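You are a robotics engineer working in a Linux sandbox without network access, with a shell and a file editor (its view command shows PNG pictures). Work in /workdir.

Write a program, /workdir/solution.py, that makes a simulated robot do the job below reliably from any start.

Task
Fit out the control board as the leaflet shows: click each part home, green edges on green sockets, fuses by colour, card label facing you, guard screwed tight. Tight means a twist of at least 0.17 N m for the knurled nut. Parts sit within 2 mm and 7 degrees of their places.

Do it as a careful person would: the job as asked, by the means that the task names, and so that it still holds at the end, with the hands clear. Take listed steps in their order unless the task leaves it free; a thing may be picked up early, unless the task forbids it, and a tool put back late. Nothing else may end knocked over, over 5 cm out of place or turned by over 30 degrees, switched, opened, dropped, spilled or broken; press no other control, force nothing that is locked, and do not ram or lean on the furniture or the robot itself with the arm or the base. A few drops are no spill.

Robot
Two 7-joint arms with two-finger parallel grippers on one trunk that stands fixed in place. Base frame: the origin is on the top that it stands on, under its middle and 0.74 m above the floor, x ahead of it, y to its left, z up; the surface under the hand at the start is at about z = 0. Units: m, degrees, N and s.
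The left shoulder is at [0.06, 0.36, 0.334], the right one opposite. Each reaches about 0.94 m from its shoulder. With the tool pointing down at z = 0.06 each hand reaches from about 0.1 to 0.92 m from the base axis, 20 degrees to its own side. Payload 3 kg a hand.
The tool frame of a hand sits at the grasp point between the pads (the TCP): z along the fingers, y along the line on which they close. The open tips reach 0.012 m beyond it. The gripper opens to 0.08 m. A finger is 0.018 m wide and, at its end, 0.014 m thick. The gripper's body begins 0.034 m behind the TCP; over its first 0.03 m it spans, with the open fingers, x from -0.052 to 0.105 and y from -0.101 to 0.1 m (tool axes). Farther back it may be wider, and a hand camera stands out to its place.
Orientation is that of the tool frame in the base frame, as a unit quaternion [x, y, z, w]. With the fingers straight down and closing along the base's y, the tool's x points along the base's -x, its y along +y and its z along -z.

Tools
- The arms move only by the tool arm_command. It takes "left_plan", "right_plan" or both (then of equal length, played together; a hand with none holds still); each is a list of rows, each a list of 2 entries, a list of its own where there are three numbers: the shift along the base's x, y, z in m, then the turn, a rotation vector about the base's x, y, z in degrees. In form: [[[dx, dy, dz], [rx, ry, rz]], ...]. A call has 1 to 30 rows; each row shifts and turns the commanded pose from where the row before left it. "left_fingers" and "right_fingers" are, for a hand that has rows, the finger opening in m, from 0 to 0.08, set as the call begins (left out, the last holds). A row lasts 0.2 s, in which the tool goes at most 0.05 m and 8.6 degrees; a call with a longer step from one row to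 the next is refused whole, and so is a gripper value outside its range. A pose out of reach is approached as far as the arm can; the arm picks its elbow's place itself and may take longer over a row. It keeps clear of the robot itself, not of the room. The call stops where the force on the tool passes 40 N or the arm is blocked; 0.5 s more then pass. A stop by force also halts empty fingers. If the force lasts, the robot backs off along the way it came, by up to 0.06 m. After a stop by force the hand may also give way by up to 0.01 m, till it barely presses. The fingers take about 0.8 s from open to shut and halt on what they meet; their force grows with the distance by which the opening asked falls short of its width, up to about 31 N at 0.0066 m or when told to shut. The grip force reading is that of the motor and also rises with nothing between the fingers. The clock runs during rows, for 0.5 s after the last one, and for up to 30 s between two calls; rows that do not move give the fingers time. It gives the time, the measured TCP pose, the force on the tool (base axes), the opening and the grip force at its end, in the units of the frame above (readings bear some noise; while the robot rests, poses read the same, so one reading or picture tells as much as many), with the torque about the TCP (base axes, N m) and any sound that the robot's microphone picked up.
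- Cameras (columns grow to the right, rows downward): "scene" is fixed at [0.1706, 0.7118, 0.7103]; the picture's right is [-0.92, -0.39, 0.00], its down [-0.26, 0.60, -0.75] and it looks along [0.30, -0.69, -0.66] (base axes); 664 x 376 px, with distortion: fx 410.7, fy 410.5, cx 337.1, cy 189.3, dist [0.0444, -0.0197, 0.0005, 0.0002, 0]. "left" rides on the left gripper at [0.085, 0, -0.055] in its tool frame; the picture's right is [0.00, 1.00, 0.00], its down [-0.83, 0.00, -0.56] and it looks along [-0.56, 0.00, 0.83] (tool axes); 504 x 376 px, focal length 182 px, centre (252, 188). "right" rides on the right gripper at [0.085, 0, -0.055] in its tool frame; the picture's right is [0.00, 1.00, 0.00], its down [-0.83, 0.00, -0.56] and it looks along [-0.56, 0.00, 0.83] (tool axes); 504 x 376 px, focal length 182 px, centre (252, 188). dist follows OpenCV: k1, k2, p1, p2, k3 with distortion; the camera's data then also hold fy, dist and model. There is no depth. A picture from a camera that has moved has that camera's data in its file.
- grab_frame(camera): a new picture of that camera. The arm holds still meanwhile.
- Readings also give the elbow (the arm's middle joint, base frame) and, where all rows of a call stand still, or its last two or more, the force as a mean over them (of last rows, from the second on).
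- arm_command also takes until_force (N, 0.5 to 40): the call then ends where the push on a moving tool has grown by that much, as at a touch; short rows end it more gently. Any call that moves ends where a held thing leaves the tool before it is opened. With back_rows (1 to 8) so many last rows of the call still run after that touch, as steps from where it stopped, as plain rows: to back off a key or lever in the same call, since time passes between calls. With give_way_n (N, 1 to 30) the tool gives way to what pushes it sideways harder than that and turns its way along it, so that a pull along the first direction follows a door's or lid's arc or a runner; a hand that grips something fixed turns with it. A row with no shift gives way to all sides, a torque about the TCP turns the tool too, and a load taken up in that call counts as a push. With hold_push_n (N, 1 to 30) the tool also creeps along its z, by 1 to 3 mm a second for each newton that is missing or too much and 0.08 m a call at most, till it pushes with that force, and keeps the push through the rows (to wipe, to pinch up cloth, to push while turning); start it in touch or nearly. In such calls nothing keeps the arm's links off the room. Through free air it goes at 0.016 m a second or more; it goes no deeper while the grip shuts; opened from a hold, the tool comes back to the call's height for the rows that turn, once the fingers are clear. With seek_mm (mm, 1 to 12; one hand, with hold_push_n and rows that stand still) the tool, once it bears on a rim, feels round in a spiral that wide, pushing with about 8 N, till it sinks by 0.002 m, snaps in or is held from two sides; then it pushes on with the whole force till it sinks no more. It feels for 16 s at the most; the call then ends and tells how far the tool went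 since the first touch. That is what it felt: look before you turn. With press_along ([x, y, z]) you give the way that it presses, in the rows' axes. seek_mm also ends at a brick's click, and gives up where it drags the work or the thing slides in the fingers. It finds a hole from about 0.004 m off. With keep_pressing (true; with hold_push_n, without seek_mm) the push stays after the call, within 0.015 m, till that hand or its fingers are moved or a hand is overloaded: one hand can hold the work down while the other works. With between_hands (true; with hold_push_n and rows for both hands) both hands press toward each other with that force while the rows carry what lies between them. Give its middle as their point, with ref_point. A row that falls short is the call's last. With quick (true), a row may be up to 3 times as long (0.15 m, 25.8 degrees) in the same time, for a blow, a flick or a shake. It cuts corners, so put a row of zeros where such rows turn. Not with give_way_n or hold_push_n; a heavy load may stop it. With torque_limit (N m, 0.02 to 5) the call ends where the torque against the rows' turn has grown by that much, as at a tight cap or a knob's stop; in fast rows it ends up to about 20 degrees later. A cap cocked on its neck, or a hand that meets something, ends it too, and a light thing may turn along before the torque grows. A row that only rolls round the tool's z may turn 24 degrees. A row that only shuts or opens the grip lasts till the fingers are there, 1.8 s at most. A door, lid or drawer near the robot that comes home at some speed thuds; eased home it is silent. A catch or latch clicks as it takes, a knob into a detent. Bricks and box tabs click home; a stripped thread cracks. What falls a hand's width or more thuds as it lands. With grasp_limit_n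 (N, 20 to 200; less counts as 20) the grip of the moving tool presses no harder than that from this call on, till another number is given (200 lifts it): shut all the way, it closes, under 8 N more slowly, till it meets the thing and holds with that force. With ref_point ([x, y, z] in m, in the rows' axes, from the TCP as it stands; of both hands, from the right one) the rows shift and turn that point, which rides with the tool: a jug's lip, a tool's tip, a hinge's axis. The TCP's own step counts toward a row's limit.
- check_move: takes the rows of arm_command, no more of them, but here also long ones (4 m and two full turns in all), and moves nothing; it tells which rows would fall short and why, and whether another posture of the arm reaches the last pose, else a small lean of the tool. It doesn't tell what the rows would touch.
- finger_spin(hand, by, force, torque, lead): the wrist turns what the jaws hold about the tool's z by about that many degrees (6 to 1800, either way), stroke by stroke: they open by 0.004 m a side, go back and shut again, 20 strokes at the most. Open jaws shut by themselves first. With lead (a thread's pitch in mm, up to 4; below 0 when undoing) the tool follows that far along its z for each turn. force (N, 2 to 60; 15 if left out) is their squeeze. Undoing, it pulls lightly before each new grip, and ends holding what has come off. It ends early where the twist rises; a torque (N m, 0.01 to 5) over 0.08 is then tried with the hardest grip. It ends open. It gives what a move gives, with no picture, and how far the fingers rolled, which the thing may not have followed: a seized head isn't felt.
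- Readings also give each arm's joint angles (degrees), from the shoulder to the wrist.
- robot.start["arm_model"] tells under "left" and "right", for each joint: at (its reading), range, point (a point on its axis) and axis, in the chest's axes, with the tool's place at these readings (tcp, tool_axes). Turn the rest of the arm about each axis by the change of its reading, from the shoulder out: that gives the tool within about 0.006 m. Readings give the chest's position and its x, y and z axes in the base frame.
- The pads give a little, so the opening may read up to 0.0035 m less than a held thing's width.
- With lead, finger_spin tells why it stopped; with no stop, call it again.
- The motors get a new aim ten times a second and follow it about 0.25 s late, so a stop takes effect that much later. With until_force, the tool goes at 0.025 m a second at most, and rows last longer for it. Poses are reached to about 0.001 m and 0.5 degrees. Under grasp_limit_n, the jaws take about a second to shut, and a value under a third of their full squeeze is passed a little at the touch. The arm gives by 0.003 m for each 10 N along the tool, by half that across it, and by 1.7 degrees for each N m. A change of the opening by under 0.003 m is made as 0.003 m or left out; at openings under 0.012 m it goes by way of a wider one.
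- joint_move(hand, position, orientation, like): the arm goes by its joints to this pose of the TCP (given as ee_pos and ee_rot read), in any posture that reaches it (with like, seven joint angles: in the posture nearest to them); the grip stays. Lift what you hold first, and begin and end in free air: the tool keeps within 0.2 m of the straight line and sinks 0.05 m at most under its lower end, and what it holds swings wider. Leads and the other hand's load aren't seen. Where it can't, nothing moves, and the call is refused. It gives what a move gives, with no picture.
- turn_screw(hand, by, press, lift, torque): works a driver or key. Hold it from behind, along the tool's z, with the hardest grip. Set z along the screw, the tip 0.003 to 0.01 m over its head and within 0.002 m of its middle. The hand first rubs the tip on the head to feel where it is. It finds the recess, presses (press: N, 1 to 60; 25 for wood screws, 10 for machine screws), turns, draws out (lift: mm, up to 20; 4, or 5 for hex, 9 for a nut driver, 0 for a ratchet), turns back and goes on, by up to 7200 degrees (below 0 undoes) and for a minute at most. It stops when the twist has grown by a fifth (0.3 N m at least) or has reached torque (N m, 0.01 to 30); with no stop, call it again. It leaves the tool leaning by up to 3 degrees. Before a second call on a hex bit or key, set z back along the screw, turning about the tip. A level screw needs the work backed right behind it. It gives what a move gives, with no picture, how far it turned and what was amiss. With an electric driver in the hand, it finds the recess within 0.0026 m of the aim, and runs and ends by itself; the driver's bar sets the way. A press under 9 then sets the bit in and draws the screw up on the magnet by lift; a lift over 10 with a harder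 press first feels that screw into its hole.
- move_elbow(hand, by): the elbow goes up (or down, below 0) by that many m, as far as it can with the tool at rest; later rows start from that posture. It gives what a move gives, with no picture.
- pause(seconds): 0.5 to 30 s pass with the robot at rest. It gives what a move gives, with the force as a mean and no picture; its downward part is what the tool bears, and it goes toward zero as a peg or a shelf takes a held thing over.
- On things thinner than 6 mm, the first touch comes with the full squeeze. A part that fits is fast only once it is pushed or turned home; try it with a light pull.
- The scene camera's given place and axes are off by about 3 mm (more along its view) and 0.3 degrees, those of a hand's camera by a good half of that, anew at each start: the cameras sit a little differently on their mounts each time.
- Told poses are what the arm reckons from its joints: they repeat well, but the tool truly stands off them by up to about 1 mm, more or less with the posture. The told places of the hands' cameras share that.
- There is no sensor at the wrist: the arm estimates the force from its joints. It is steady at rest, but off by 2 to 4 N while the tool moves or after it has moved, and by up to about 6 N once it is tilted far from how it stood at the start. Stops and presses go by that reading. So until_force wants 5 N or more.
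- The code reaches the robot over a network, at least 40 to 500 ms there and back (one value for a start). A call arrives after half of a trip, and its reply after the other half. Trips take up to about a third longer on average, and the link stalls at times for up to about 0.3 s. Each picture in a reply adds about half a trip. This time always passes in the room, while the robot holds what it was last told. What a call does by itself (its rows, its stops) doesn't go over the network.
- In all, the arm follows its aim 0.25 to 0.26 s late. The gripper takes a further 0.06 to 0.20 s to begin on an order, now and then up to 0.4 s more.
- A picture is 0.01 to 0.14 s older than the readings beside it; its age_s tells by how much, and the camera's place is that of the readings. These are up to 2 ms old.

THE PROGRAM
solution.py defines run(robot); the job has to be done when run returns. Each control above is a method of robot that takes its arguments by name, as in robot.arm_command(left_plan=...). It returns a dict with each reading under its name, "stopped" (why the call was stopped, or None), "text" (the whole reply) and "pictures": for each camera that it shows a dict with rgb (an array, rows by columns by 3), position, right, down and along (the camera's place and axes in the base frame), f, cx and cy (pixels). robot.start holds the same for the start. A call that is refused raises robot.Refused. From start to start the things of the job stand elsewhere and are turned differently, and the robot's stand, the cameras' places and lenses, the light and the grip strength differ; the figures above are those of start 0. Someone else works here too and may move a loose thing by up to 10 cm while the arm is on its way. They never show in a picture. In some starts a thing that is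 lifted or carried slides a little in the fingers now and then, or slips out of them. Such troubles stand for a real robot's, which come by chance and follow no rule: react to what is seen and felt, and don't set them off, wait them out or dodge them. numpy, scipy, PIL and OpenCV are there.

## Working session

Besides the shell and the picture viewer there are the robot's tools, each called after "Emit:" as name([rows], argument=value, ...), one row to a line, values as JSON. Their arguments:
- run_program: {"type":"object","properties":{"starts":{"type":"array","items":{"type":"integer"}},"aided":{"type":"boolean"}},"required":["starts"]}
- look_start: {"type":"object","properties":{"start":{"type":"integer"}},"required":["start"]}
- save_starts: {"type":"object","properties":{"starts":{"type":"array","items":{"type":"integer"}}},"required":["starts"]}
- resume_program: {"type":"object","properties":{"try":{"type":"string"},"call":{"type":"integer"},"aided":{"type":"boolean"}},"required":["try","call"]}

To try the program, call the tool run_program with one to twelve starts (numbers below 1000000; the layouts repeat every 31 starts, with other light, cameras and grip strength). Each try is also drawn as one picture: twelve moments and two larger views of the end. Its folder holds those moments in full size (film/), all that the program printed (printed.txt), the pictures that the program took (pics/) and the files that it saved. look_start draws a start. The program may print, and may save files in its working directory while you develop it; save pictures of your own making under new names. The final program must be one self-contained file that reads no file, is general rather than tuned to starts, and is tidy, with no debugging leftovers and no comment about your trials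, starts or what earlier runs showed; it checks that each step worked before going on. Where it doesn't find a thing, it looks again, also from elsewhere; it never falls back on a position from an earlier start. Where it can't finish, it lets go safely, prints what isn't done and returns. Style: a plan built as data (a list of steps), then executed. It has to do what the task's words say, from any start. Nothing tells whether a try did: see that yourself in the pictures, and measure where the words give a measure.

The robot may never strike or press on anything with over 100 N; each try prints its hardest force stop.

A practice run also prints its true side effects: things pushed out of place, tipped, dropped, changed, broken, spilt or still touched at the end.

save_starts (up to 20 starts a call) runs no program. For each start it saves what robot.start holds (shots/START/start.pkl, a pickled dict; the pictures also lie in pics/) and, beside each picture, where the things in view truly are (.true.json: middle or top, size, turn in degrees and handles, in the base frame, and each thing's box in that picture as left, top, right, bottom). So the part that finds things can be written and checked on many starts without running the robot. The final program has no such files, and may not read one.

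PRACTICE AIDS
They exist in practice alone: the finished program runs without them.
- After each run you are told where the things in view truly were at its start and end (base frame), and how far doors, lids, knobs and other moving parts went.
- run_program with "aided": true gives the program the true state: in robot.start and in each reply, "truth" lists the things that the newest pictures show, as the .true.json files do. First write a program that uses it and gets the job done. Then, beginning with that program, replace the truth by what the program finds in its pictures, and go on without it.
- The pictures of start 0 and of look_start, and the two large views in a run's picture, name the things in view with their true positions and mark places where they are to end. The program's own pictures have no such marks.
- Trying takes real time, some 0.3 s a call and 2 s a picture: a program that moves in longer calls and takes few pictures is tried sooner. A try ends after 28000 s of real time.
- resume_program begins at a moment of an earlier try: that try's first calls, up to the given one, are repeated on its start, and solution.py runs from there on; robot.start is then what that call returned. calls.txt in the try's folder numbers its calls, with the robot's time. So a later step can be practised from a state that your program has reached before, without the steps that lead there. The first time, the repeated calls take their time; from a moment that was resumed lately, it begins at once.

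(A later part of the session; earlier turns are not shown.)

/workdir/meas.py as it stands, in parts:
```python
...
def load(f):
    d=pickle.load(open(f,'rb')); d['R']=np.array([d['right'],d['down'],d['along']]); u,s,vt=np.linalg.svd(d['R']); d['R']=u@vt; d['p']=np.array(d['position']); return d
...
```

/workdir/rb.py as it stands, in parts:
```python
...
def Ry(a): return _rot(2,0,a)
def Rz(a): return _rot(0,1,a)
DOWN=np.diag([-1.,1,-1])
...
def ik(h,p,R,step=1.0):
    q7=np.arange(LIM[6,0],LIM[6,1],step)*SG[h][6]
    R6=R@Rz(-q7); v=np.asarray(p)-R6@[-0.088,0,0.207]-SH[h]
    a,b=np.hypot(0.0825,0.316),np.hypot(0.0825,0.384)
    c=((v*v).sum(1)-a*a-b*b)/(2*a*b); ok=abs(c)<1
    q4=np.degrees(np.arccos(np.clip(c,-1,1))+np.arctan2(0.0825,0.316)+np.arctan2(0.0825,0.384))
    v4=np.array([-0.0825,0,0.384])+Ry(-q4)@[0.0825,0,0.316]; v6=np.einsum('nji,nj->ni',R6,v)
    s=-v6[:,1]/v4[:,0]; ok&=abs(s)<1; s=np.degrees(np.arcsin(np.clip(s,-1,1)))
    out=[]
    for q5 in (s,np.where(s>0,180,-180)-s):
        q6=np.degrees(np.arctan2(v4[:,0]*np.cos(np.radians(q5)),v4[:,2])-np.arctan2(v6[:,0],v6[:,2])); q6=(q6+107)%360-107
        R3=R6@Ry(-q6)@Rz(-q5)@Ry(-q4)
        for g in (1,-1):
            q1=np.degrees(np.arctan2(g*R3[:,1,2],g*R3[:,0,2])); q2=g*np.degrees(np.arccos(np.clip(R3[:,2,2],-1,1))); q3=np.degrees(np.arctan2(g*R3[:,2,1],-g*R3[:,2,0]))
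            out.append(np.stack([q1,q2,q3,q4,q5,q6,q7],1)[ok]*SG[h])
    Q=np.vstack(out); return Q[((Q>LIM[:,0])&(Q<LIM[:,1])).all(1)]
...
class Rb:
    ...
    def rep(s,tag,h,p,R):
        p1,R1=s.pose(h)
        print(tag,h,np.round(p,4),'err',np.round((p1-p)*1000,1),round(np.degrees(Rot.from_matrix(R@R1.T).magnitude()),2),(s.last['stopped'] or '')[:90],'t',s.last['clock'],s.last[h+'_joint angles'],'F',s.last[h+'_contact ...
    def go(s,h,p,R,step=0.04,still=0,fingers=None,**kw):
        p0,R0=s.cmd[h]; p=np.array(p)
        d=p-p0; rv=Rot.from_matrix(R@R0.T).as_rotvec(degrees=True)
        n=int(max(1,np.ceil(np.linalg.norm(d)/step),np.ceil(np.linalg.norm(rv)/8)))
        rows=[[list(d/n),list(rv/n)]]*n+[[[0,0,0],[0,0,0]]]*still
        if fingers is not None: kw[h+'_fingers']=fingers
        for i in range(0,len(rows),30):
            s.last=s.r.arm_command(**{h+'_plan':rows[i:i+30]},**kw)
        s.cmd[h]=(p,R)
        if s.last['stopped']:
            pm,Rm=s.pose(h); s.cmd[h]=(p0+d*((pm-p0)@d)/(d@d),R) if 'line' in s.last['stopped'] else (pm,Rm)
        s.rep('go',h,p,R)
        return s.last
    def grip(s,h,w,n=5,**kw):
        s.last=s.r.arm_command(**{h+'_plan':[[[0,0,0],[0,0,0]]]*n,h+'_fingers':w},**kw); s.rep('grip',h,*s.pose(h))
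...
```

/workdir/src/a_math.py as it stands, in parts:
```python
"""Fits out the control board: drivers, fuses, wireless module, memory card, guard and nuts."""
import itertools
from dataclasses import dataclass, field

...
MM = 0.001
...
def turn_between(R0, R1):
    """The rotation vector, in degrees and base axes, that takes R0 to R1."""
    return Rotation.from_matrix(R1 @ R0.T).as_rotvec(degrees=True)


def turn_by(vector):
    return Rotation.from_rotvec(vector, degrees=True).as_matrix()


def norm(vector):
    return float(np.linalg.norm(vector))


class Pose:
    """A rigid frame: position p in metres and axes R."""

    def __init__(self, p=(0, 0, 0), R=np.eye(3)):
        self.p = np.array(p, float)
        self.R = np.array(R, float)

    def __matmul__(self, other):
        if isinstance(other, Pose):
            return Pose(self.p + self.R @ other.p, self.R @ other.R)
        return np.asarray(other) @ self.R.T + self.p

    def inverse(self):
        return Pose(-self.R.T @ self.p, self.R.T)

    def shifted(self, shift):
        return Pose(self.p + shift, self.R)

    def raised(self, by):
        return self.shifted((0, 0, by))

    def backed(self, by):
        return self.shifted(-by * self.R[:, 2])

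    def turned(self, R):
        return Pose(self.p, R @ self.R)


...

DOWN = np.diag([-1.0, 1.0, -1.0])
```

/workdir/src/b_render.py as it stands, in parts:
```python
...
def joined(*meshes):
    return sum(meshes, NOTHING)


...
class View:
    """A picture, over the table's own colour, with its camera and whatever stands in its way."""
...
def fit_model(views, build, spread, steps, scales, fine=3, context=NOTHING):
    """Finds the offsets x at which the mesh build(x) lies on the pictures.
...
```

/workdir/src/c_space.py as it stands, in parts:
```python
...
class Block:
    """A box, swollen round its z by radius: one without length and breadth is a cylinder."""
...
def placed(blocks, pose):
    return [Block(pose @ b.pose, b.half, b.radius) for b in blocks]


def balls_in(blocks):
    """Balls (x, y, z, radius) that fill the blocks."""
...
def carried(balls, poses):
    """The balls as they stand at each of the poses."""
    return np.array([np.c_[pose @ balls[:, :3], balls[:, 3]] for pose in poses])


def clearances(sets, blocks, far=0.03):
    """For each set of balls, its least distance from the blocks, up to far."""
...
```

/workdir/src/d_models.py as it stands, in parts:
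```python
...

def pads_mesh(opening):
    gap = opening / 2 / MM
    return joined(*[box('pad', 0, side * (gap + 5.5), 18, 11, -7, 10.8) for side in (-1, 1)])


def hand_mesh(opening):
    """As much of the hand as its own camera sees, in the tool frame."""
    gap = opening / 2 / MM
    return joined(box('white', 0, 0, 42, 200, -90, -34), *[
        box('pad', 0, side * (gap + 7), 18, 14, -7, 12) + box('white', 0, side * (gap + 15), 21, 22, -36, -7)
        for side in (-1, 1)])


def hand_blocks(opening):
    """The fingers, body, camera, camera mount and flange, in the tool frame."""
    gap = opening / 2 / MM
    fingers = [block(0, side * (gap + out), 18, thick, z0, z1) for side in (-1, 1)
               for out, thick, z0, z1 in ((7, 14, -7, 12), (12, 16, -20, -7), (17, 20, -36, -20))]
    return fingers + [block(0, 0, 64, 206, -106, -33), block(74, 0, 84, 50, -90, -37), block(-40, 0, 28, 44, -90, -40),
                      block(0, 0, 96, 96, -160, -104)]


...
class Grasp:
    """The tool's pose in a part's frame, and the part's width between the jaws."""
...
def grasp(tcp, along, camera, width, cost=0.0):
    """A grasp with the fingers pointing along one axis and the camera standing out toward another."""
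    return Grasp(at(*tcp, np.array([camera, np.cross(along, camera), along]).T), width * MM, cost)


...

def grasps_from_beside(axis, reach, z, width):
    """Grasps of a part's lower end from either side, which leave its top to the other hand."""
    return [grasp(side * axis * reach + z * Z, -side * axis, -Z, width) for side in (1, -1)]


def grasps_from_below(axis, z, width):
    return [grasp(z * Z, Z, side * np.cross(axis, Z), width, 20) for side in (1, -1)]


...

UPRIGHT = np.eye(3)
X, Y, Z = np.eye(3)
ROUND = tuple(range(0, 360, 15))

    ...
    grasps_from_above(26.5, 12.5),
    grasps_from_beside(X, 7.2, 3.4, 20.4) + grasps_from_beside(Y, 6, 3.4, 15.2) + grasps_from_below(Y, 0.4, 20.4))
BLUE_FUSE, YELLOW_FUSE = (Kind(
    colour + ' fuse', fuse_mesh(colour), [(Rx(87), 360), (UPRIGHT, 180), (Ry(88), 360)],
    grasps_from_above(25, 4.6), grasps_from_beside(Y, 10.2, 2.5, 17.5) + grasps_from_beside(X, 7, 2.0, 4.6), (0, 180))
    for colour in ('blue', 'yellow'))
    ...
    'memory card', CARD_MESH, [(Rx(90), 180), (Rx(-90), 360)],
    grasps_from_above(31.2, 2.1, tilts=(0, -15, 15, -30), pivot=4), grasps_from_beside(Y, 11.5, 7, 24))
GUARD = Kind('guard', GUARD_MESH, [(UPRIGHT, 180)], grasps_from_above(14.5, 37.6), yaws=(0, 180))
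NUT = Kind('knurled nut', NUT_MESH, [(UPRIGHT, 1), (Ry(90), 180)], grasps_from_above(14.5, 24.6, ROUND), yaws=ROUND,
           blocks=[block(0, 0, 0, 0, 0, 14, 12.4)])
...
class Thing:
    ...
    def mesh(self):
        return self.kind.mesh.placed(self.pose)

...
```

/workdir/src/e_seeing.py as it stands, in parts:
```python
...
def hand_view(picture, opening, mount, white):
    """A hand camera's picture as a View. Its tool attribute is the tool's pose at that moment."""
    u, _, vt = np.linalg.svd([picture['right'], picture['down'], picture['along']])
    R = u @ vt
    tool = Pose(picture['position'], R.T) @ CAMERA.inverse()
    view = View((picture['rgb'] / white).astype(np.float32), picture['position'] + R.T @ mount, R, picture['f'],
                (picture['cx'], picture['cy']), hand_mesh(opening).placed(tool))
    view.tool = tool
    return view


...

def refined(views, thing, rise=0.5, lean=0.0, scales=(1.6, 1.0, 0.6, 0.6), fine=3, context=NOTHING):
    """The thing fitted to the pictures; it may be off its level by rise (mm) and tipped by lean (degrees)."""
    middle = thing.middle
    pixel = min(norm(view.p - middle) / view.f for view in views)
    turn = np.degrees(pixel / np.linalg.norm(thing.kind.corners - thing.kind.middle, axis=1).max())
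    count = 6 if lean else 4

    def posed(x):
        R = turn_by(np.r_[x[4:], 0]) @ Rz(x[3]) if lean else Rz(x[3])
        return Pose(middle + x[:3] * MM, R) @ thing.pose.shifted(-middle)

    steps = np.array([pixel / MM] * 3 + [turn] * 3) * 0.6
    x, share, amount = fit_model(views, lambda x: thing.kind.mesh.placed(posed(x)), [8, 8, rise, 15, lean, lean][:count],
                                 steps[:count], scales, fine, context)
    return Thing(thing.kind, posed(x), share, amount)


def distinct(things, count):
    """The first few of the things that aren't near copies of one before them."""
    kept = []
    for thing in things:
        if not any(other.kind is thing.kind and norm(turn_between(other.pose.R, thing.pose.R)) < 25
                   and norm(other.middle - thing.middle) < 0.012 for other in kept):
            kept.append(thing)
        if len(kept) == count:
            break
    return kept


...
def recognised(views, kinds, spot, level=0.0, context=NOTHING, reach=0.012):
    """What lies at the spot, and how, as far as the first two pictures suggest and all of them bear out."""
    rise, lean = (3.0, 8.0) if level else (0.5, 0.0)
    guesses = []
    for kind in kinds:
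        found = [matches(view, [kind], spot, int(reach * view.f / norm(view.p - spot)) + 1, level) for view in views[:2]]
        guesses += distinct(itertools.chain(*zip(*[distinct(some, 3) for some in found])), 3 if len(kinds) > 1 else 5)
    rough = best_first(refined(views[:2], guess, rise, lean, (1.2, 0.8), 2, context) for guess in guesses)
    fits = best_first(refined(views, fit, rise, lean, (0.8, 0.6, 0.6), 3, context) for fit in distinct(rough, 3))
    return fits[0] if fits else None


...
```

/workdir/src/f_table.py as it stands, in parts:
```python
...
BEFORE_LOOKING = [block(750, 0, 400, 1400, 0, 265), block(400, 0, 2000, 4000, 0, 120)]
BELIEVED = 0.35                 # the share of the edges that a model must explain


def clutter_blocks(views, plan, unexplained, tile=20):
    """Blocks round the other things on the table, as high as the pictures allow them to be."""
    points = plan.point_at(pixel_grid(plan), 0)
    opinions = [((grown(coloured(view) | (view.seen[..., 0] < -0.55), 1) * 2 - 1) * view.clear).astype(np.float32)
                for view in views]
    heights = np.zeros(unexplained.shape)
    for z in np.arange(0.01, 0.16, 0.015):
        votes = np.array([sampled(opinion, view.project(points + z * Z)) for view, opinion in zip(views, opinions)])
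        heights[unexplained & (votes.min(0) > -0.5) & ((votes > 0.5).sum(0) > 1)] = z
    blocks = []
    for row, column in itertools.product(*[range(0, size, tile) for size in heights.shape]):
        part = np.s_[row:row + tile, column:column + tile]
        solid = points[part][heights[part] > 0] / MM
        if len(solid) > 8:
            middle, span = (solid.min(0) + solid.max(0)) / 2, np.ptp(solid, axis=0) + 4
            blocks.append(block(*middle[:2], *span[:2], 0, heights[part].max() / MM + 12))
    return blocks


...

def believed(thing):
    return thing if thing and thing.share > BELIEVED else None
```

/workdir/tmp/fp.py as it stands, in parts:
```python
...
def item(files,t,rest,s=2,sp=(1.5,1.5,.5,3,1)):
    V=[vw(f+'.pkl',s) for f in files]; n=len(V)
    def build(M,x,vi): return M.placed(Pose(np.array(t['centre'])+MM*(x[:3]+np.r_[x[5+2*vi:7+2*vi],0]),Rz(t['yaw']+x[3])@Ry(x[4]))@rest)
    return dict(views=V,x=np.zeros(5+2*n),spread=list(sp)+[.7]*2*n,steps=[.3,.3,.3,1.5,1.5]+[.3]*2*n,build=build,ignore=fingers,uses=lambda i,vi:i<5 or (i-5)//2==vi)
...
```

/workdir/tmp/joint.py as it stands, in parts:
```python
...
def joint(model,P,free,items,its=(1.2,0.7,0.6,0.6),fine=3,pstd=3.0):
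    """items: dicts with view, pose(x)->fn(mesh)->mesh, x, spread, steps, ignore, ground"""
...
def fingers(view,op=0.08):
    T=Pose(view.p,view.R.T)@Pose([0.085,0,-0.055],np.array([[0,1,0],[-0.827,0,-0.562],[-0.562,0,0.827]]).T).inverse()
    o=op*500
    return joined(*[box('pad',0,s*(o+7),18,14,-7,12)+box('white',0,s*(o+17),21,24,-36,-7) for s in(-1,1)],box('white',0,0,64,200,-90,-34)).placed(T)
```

```bash
cd /workdir && pkill -f t4.py; python - <<'E'
s=open('/workdir/src/f_table.py').read()
s=s.replace("BELIEVED = 0.35                 # the share of the edges that a model must explain\n","")
s=s.replace('''def believed(thing):
    return thing if thing and thing.share > BELIEVED else None''','''def believed(thing):
    """The thing, if its model explains enough of the edges round it. The board and the rack bear much else."""
    return thing if thing and thing.share > (0.15 if thing.kind in (BOARD, RACK) else 0.35) else None''')
open('/workdir/src/f_table.py','w').write(s)
E
export OMP_NUM_THREADS=1; (nohup python tmp/t4.py 0 2 > tmp/o0 2>&1 &  nohup python tmp/t4.py 1 2 > tmp/o1 2>&1 &)
cat > src/g_arms.py <<'E'


# ---------------------------------------------------------------- the arms' reach

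SIDES = {'left': 1, 'right': -1}
OTHER = {'left': 'right', 'right': 'left'}
SENSES = {'left': np.array([-1, 1, -1, 1, -1, 1, -1.0]), 'right': np.ones(7)}
LIMITS = np.array([[-164, 164], [-99, 99], [-164, 164], [6, 174], [-164, 164], [-33, 179], [-209, 119.0]])
UPPER_ARM, FOREARM, WRIST = np.array([[0.0825, 0, 0.316], [-0.0825, 0, 0.384], [-0.088, 0, 0.207]])


def shoulder(hand):
    return np.array([0.06, 0.36 * SIDES[hand], 0.334])


def rest_pose(hand):
    return Pose((0.24, 0.71 * SIDES[hand], 0.33), Rz(60 * SIDES[hand]) @ DOWN)


def postures(hand, pose):
    """The joint angles with which the arm reaches the pose, for every degree of the last joint."""
    q7 = np.arange(*LIMITS[6]) * SENSES[hand][6]
    R6 = pose.R @ Rz(-q7)
    reach = pose.p - R6 @ WRIST - shoulder(hand)
    a, b = norm(UPPER_ARM), norm(FOREARM)
    bend = ((reach ** 2).sum(1) - a * a - b * b) / (2 * a * b)
    q4 = np.degrees(np.arccos(bend.clip(-1, 1)) + np.arcsin(UPPER_ARM[0] / a) - np.arcsin(FOREARM[0] / b))
    in4, in6 = FOREARM + Ry(-q4) @ UPPER_ARM, np.einsum('nji,nj->ni', R6, reach)
    sine = -in6[:, 1] / in4[:, 0]
    real = (abs(bend) < 1) & (abs(sine) < 1)
    q4, q7, R6, in4, in6, roll = q4[real], q7[real], R6[real], in4[real], in6[real], np.degrees(np.arcsin(sine[real]))
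    found = []
    for q5 in (roll, np.copysign(180, roll) - roll):
        q6 = np.degrees(np.arctan2(in4[:, 0] * np.cos(np.radians(q5)), in4[:, 2]) - np.arctan2(in6[:, 0], in6[:, 2]))
        q6 = (q6 + 107) % 360 - 107
        R3 = R6 @ Ry(-q6) @ Rz(-q5) @ Ry(-q4)
        for s in (1, -1):
            q1, q3 = np.degrees(np.arctan2(s * R3[:, [1, 2], [2, 1]], s * R3[:, [0, 2], [2, 0]] * [1, -1])).T
            found.append(np.stack([q1, s * np.degrees(np.arccos(R3[:, 2, 2].clip(-1, 1))), q3, q4, q5, q6, q7], 1))
    found = np.vstack(found) * SENSES[hand]
    return found[((found > LIMITS[:, 0]) & (found < LIMITS[:, 1])).all(1)]


def strain(q):
    """How far postures are from an easy one, with the elbow up and every joint well inside its range."""
    spare = np.minimum(q - LIMITS[:, 0], LIMITS[:, 1] - q)
    cramped = np.maximum([15, 15, 15, 12, 30, 55, 25] - spare, 0) ** 2 @ [1, 1, 1, 2, 0.3, 0.15, 0.4]
    return cramped + q ** 2 @ [0.002, 0.002, 0.01, 0, 0.006, 0, 0]


def easiest(hand, pose, near=None):
    """The posture that the arm will take at the pose, coming from near; None if the pose is out of reach."""
    found = postures(hand, pose)
    if not len(found):
        return None
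    return found[np.argmin(strain(found) + (0 if near is None else 0.3 * ((found - near) ** 2).sum(1)))]


def arm_balls(hand, q):
    """Balls round the wrist and the forearm."""
    q = q * SENSES[hand]
    R3 = Rz(q[0]) @ Ry(q[1]) @ Rz(q[2])
    elbow = shoulder(hand) + R3 @ UPPER_ARM
    wrist = elbow + R3 @ Ry(q[3]) @ FOREARM
    flange = wrist + R3 @ Ry(q[3]) @ Rz(q[4]) @ Ry(q[5]) @ (WRIST * [1, 0, 0])
    return np.c_[np.vstack([flange, np.linspace(wrist, elbow, 6)]), np.full(7, 0.068)]


@functools.lru_cache(maxsize=None)
def hand_balls(millimetres):
    """The hand at that opening, with a margin that is slight round the fingers."""
    return balls_in(hand_blocks(millimetres * MM)) * [1, 1, 1, 1.2]


def attitude(R):
    """The tool's turn about the vertical, and its lean from straight down as a rotation vector."""
    axis = np.cross(-Z, R[:, 2])
    lean = axis / (norm(axis) + 1e-12) * np.degrees(np.arctan2(norm(axis), -R[2, 2]))
    level = turn_by(-lean) @ R
    return np.degrees(np.arctan2(-level[1, 0], -level[0, 0])), lean


def line(start, goal, step=0.04, turn_step=8.0):
    """The poses after start on the straight way to goal, no more than a row apart."""
    shift, turn = goal.p - start.p, turn_between(start.R, goal.R)
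    count = int(np.ceil(max(norm(shift) / step, norm(turn) / turn_step, 1e-6)))
    return [Pose(start.p + s * shift, turn_by(s * turn) @ start.R) for s in np.arange(1, count + 1) / count]


def arch(hand, start, goal, level, bulge, long_way):
    """The poses from start up to a level, round the shoulder and down to goal, the tool turning either way round."""
    ends = []
    for pose in (start, goal):
        x, y, _ = pose.p - shoulder(hand)
        yaw, lean = attitude(pose.R)
        ends.append([np.arctan2(y, x), np.hypot(x, y), max(pose.p[2], level), yaw, *lean])
    change = np.subtract(ends[1], ends[0])
    change[3] = (change[3] + 180) % 360 - 180
    change[3] -= long_way * np.copysign(360, change[3])
    for count in itertools.count(1):
        shares = np.linspace(0, 1, count + 1)
        values = ends[0] + shares[:, None] * change
        radii = values[:, 1] + bulge * np.sin(np.pi * shares)
        points = np.c_[shoulder(hand)[:2] + np.c_[np.cos(values[:, 0]), np.sin(values[:, 0])] * radii[:, None], values[:, 2]]
        if np.linalg.norm(np.diff(points, axis=0), axis=1).max() < 0.045 and np.hypot(change[3], norm(change[4:])) < 7.6 * count:
            break
    top = [Pose(p, turn_by(v[4:]) @ Rz(v[3]) @ DOWN) for p, v in zip(points, values)]
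    return line(start, top[0]) + top[1:] + line(top[-1], goal, 0.03)


def routes(hand, q, start, goal, balls, blocks):
    """The ways from start to goal on which the hand, its load and the forearm stay clear, the likeliest first."""
    ends = clearances(carried(balls, [start, goal]), blocks)
    found = []
    for level, bulge, long_way in itertools.product((0.0, 0.13, 0.22, 0.32, 0.4), (0, 0.1, -0.08), (0, 1)):
        path = arch(hand, start, goal, level, bulge, long_way)
        off = np.array([[norm(pose.p - end.p) + 0.002 * norm(turn_between(pose.R, end.R)) for end in (start, goal)]
                        for pose in path])
        needed = np.minimum((ends + 0.15 * off).min(1) - 0.002, 0.022)
        if (clearances(carried(balls, path), blocks) < needed).any():
            continue
        chain = [q]
        for pose in path:
            chain.append(easiest(hand, pose, chain[-1]))
            if chain[-1] is None:
                break
        else:
            chain = np.array(chain)
            tight = np.maximum(-clearances(np.array([arm_balls(hand, q) for q in chain[1:]]), blocks).min(), 0)
            jump = np.maximum(abs(np.diff(chain, axis=0)).max() - 30, 0)
            cost = 3 * len(path) + 0.3 * strain(chain[1:]).max() + strain(chain[-1]) + 10 * jump + 2e4 * tight
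            if tight < 0.015:
                found.append((cost, path))
    return [path for _, path in sorted(found, key=lambda item: item[0])]


# ---------------------------------------------------------------- driving the arms

class Setback(Exception):
    """A step did not go as planned."""


class Lost(Setback):
    """A part is not where it was taken to be."""


def rows_through(start, poses):
    return [[(b.p - a.p).tolist(), turn_between(a.R, b.R).tolist()] for a, b in zip([start] + poses, poses)]


STILL = [[0.0, 0.0, 0.0], [0.0, 0.0, 0.0]]


class Arm:
    """One arm with its hand camera. load is what it holds, with its pose in the tool frame."""

    def __init__(self, robot, readings, hand):
        self.robot, self.readings, self.hand = robot, readings, hand
        self.load, self.grasp = None, None
        self.mount, self.white = np.zeros(3), np.full(3, 128.0)

    def read(self, name):
        return np.array(self.readings[f'{self.hand}_{name}'], float)

    @property
    def pose(self):
        return Pose(self.read('ee_pos'), Rotation.from_quat(self.read('ee_rot')).as_matrix())

    @property
    def opening(self):
        return float(self.read('opening'))

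    @property
    def held(self):
        """The load as it now stands in the base frame."""
        return Thing(self.load.kind, self.pose @ self.load.pose)

    def is_at(self, pose, within=0.004):
        return norm(self.pose.p - pose.p) < within and norm(turn_between(self.pose.R, pose.R)) < 2.5

    def balls(self, opening=None):
        balls = hand_balls(round(max(self.opening, opening or 0) / MM))
        return np.vstack([balls, balls_in(self.load.blocks)]) if self.load else balls

    def blocks(self):
        """The hand, its load and the forearm as an obstacle."""
        hand = hand_blocks(self.opening) + (self.load.blocks if self.load else [])
        return placed(hand, self.pose) + [Block(Pose(ball[:3]), np.array([0, 0, 0.05]), 0.055)
                                          for ball in arm_balls(self.hand, self.read('joint angles'))]

    def play(self, rows, fingers=None, **options):
        """Plays the rows and tells why they were stopped, if they were. Raises Lost if the load is gone."""
        if fingers is not None:
            options[self.hand + '_fingers'] = float(np.clip(fingers, 0, 0.08))
        for first in range(0, len(rows), 30):
            self.readings.update(self.robot.arm_command(**{self.hand + '_plan': rows[first:first + 30]}, **options))
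            if self.readings['stopped']:
                break
        if self.load and self.opening < min(0.4 * self.grasp.width, self.grasp.width - MM):
            name, self.load = self.load.kind.name, None
            raise Lost(f'the {name} slipped out of the {self.hand} hand')
        return self.readings['stopped']

    def can_follow(self, path):
        keys = path[::-1][::int(np.ceil(len(path) / 30))][::-1]
        try:
            reply = self.robot.check_move(**{self.hand + '_plan': rows_through(self.pose, keys)})
        except self.robot.Refused:
            return False
        return f'{self.hand} hand would fall short' not in reply

    def follow(self, path, fingers=None, **options):
        return self.play(rows_through(self.pose, path), fingers, **options)

    def move_to(self, goal, step=0.02, **options):
        return self.follow(line(self.pose, goal, step), **options)

    def shift(self, vector, step=0.01, **options):
        """Shifts the commanded pose, which under load lies beyond the measured one."""
        return self.move_to(self.pose.shifted(vector), step, **options)

    def feel_to(self, goal, force=6):
        """Moves slowly toward the goal and tells whether it met something."""
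        return bool(self.move_to(goal, 0.0025, until_force=force))

    def set_fingers(self, opening):
        self.play([STILL], opening)

    def picture(self):
        return self.robot.grab_frame(camera=self.hand)['pictures'][self.hand]

    def look(self):
        return hand_view(self.picture(), self.opening, self.mount, self.white)
E
sleep 240; cat tmp/o0 tmp/o1
```

```text
Traceback (most recent call last):
  File "/workdir/tmp/t4.py", line 1, in <module>
    exec(open('/workdir/dev.py').read())
    ~~~~^^^^^^^^^^^^^^^^^^^^^^^^^^^^^^^^
  File "<string>", line 3, in <module>
  File "/workdir/src/g_arms.py", line 69, in <module>
    @functools.lru_cache(maxsize=None)
     ^^^^^^^^^
NameError: name 'functools' is not defined. Did you forget to import 'functools'?
Traceback (most recent call last):
  File "/workdir/tmp/t4.py", line 1, in <module>
    exec(open('/workdir/dev.py').read())
    ~~~~^^^^^^^^^^^^^^^^^^^^^^^^^^^^^^^^
  File "<string>", line 3, in <module>
  File "/workdir/src/g_arms.py", line 69, in <module>
    @functools.lru_cache(maxsize=None)
     ^^^^^^^^^
NameError: name 'functools' is not defined. Did you forget to import 'functools'?
```

```bash
cd /workdir && python - <<'E'
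s=open('src/a_math.py').read()
s=s.replace("import itertools\n","import functools\nimport itertools\n")
s=s.replace('''class Pose:''','''def unit(vector):
    return vector / (norm(vector) + 1e-12)


class Pose:''')
s=s.replace("DOWN = np.diag([-1.0, 1.0, -1.0])","X, Y, Z = UPRIGHT = np.eye(3)\nDOWN = np.diag([-1.0, 1.0, -1.0])       # the tool pointing down, its camera toward the robot")
open('src/a_math.py','w').write(s)
s=open('src/d_models.py').read()
s=s.replace("UPRIGHT = np.eye(3)\nX, Y, Z = np.eye(3)\n","")
a=s.index("def pads_mesh"); b=s.index("def hand_blocks")
s=s[:a]+'''def pads_mesh(opening):
    return joined(*[box('pad', 0, side * (opening / 2 / MM + 7), 18, 14, -7, 11) for side in (-1, 1)])


def knuckles_mesh(opening):
    """The rest of what a hand's camera sees of that hand, in the tool frame."""
    return joined(box('white', 0, 0, 42, 200, -90, -34),
                  *[box('white', 0, side * (opening / 2 / MM + 16), 20, 21, -36, -7) for side in (-1, 1)])


'''+s[b:]
a=s.index("def grasps_from_beside"); b=s.index("def grasps_from_below")
s=s[:a]+'''def grasps_from_beside(axis, reach, z, width, lean=0):
    """Grasps of a part's lower end from either side, which leave its top to the other hand."""
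    c, s = np.cos(np.radians(lean)), np.sin(np.radians(lean))
    return [grasp(out * reach + z * Z, s * Z - c * out, -c * Z - s * out, width) for out in (axis, -axis)]


'''+s[b:]
s=s.replace("grasps_from_beside(Y, 6, 3.4, 15.2)","grasps_from_beside(Y, 6, 1.8, 15.2, 5)").replace("grasps_from_beside(Y, 10.2, 2.5, 17.5) + grasps_from_beside(X, 7, 2.0, 4.6), (0, 180))","grasps_from_beside(Y, 10.4, 1.6, 17.5, 5) + grasps_from_beside(X, 7, 2, 4.6),\n    (0, 180))").replace("grasps_from_beside(Y, 11.5, 7, 24)","grasps_from_beside(Y, 12, 7, 24, 3)")
open('src/d_models.py','w').write(s)

s=open('src/e_seeing.py').read()
s=s.replace("hand_mesh(opening).placed(tool))\n    view.tool = tool","(pads_mesh(opening) + knuckles_mesh(opening)).placed(tool))\n    view.tool, view.opening = tool, opening")
s=s.replace('''Its tool attribute is the tool's pose at that moment."""''','''It also bears the tool's pose and the jaws' opening."""''')
a=s.index("def refined"); b=s.index("def distinct")
s=s[:a]+'''LYING = (8, 8, 0.5, 15)                 # how far a fit may go: mm along x, y, z, then degrees about z, x, y
LEANING = (8, 8, 3, 15, 8, 8)


def refined(views, thing, spread=LYING, scales=(1.6, 1.0, 0.6, 0.6), fine=3, context=NOTHING):
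    """The thing fitted to the pictures."""
    middle = thing.middle
    pixel = min(norm(view.p - middle) / view.f for view in views)
    turn = np.degrees(pixel / np.linalg.norm(thing.kind.corners - thing.kind.middle, axis=1).max())

    def posed(x):
        R = turn_by(np.r_[x[4:], 0]) @ Rz(x[3]) if len(x) > 4 else Rz(x[3])
        return Pose(middle + x[:3] * MM, R) @ thing.pose.shifted(-middle)

    steps = np.array([pixel / MM] * 3 + [turn] * 3)[:len(spread)] * 0.6
    x, share, amount = fit_model(views, lambda x: thing.kind.mesh.placed(posed(x)), spread, steps, scales, fine, context)
    return Thing(thing.kind, posed(x), share, amount)


def refined_in_hand(view, load, context=NOTHING):
    """The load, which can only slide and swing between the pads, fitted to its own hand's picture."""
    bare = View(view.image, view.p, view.R, view.f, view.centre, knuckles_mesh(view.opening).placed(view.tool))
    swing = np.degrees(0.4 * MM / np.linalg.norm(load.pose @ load.kind.corners, axis=1).max())

    def posed(x):
        return Pose(x[:3] * MM, Ry(x[3])) @ load.pose

    x, share, amount = fit_model(
        [bare], lambda x: load.kind.mesh.placed(view.tool @ posed(x)), (2, 0.4, 2, 2), np.array([0.4, 0.4, 0.4, swing]),
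        (2.5, 1.6, 1.0, 0.6, 0.6), context=context + pads_mesh(view.opening).placed(view.tool))
    return Thing(load.kind, posed(x), share, amount)


'''+s[b:]
s=s.replace('''    rise, lean = (3.0, 8.0) if level else (0.5, 0.0)
''','''    spread = LEANING if level else LYING
''').replace("guess, rise, lean, (1.2","guess, spread, (1.2").replace("fit, rise, lean, (0.8","fit, spread, (0.8")
open('src/e_seeing.py','w').write(s)
s=open('src/g_arms.py').read()
s=s.replace("lean = axis / (norm(axis) + 1e-12) * np.degrees","lean = unit(axis) * np.degrees")
open('src/g_arms.py','w').write(s)
E
export OMP_NUM_THREADS=1; (nohup python tmp/t4.py 0 2 > tmp/o0 2>&1 &  nohup python tmp/t4.py 1 2 > tmp/o1 2>&1 &) ; sleep 5
cat > src/h_planning.py <<'E'


# ---------------------------------------------------------------- choosing how to handle a part

HOVER = 0.06            # how far the hand stands back from a part to look at it
LIFT = 0.017            # the straight lift that frees a part from its slot
SPARE = 0.012           # how much wider than a part the jaws open
NEVER = float('inf')


@dataclass(eq=False)
class Way:
    """How a loose part gets into a hand that can put it in its place, or first to a handier spot."""
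    cost: float
    thing: Thing
    hand: str
    grasp: Grasp
    meeting: Pose = None        # the part's pose when it is passed on
    second: Grasp = None        # how the other hand then takes it
    aside: Pose = None          # the part's pose when it is put down again


def approach(tool):
    """The poses at which a hand looks at a part, takes it and lifts it free."""
    return [tool.backed(HOVER), tool.backed(HOVER / 2), tool, tool.raised(LIFT), tool.backed(HOVER).raised(LIFT)]


def rough_grasps(thing):
    """Grasps with level jaws, from every side, good enough to move the thing to another spot."""
    corners, R = thing.pose @ thing.kind.corners, thing.pose.R
    level = R[:, np.argmin(abs(R[2]))]
    turns = [Rz(yaw + np.degrees(np.arctan2(level[1], level[0]))) for yaw in ROUND]
    widths = np.array([np.ptp(corners @ turn[:, 1]) for turn in turns])
    for turn, width in zip(turns, widths):
        if width < 1.3 * widths.min() + 2 * MM:
            across = corners @ turn[:, 1]
            middle = thing.middle + turn[:, 1] * (across.min() + width / 2 - thing.middle @ turn[:, 1])
            for tilt in (0, 15, -15, -30):
                tool = Pose(middle, turn @ Ry(tilt) @ DOWN).backed(7 * MM)
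                tool = tool.raised(max(0, corners[:, 2].min() - carried(hand_balls(30), [tool])[0, :, 2].min() + 4 * MM))
                yield Grasp(thing.pose.inverse() @ tool, width, 2 * abs(tilt) + 15 * (width - widths.min()) / MM)


@functools.lru_cache(maxsize=None)
def can_pass(first, second):
    """Whether one hand can come up and take a part in the second grasp while the other holds it in the first."""
    coming = carried(hand_balls(round((second.width + SPARE) / MM)), [second.pose.backed(d) for d in (0, 0.01, 0.03)])
    return clearances(coming, placed(hand_blocks(first.width + SPARE / 2), first.pose)).min() > -0.003


@functools.lru_cache(maxsize=None)
def meetings(hand, first, second):
    """The part's poses at which both arms are at ease passing it on, the easiest first."""
    a, b = first.pose.R[:, 2], second.pose.R[:, 2]
    across = unit(b - a) * SIDES[hand]
    ahead = unit(np.cross(across, 0.01 * second.pose.R[:, 0] - a - b))
    between = Pose(second.pose.p, np.array([ahead, across, np.cross(ahead, across)]).T).inverse()
    rolls = (0, -20, -40) if a @ b > -0.7 else (0, -90, 90, 180)
    found = []
    for x, y, z, yaw, roll in itertools.product((0.28, 0.36, 0.44), np.arange(-0.24, 0.25, 0.08), (0.13, 0.2),
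                                                (-30, 0, 30), rolls):
        pose = Pose((x, y, z), Rz(yaw) @ Ry(roll)) @ between
        both = [easiest(hand, pose @ first.pose), easiest(OTHER[hand], pose @ second.pose)]
        if all(q is not None for q in both):
            found.append((sum(map(strain, both)) + 500 * (z - 0.13), pose))
    return sorted(found, key=lambda item: item[0])


class Planner:
    """Chooses hands, grasps and meeting places from what is known of the table."""

    def __init__(self, table):
        self.table = table
        self.barred = []            # (hand, pose) that the arm turned out not to reach
        self.known = {}

    def effort(self, hand, poses, opening, without=None):
        """How awkward it is for the hand to go through the poses; NEVER if it can't."""
        if any(side == hand and norm(bar.p - pose.p) < 0.02 and norm(turn_between(bar.R, pose.R)) < 10
               for side, bar in self.barred for pose in poses):
            return NEVER
        blocks, balls = self.table.blocks(without), carried(hand_balls(round(opening / MM)), poses)
        gap = clearances(balls, blocks).min()
        if gap < 0 or clearances(balls, TABLE_TOP).min() < -0.5 * MM:
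            return NEVER
        chain = [None]
        for pose in poses:
            chain.append(easiest(hand, pose, chain[-1]))
            if chain[-1] is None:
                return NEVER
        arm_gap = clearances(np.array([arm_balls(hand, q) for q in chain[1:]]), blocks + TABLE_TOP).min()
        if arm_gap < -0.01:
            return NEVER
        return strain(np.array(chain[1:])).max() + 1e4 * max(0.012 - gap, 0) + 1e4 * max(0.015 - arm_gap, 0)

    def eased(self, thing, grasp):
        """The grasp, raised by a little if the fingertips need it to clear what the thing lies on."""
        tool = thing.pose @ grasp.pose
        if tool.R[2, 2] > -0.65 or abs(tool.R[2, 1]) > 0.45:
            return None
        rises = [tool.raised(rise) for rise in np.arange(0, 3.1, 0.5) * MM]
        balls = carried(hand_balls(round((grasp.width + SPARE) / MM)), rises)
        free = np.flatnonzero(clearances(balls, self.table.blocks(thing) + TABLE_TOP) > 0)
        return Grasp(thing.pose.inverse() @ rises[free[0]], grasp.width, grasp.cost + 10 * free[0]) if len(free) else None

    def taking(self, hand, thing, grasp, without=None):
        return grasp.cost + self.effort(hand, approach(thing.pose @ grasp.pose), grasp.width + SPARE, without or thing)

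    def seatings(self, hand, grip, width, step):
        """(effort, seat) for each turn with which the part fits its place, when it is at grip in the hand."""
        found = []
        for yaw in step.kind.yaws:
            seat = step.seat @ Pose(R=Rz(yaw))
            home = self.table.board.pose @ seat @ grip.inverse()
            key = (hand, step.name, *np.round(home.R.ravel() * 20))
            if key not in self.known:
                self.known[key] = self.effort(hand, [home.raised(step.rim + 0.02), home.raised(0.003)], width + SPARE / 2)
            found.append((self.known[key], seat))
        return sorted(found, key=lambda item: item[0])

    def seating(self, hand, grasp, step):
        """The effort of seating a part; a nut must be reached from most sides to be turned."""
        efforts = [effort for effort, _ in self.seatings(hand, grasp.pose.inverse(), grasp.width, step)]
        return efforts[len(efforts) * 2 // 3] if step.kind is NUT else efforts[0]

    def meeting(self, hand, first, second):
        """(effort, the part's pose) of the best place to pass it on; over the bare table if that is as easy."""
        key = (hand, first, second)
        if key not in self.known:
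            best = (NEVER, None)
            for least, pose in meetings(hand, first, second):
                if least > best[0]:
                    break
                over_board = (abs(self.table.board.pose.inverse() @ pose.p - (-0.03, 0, 0))[:2] < (0.11, 0.15)).all()
                effort = 120 * over_board + 500 * (pose.p[2] - 0.13) + sum(
                    self.effort(side, [(pose @ g.pose).backed(HOVER), pose @ g.pose], g.width + SPARE)
                    for side, g in ((hand, first), (OTHER[hand], second)))
                best = min(best, (effort, pose), key=lambda item: item[0])
            self.known[key] = best
        return self.known[key]

    def direct_ways(self, thing, step, without=None):
        kind = thing.kind
        for grasp in kind.fitting + kind.passing:
            eased = self.eased(thing, grasp) if without is None else self.eased_at(thing, grasp, without)
            for hand in SIDES if eased else ():
                cost = self.taking(hand, thing, eased, without)
                if cost == NEVER:
                    continue
                if grasp in kind.fitting:
                    yield Way(cost + self.seating(hand, grasp, step), thing, hand, eased)
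                for second in kind.fitting if grasp in kind.passing else ():
                    if can_pass(grasp, second) and (onward := self.seating(OTHER[hand], second, step)) < NEVER:
                        effort, pose = self.meeting(hand, grasp, second)
                        yield Way(cost + second.cost + 0.5 * effort + onward, thing, hand, eased, pose, second)
E
echo
```

```text
(no output)
```

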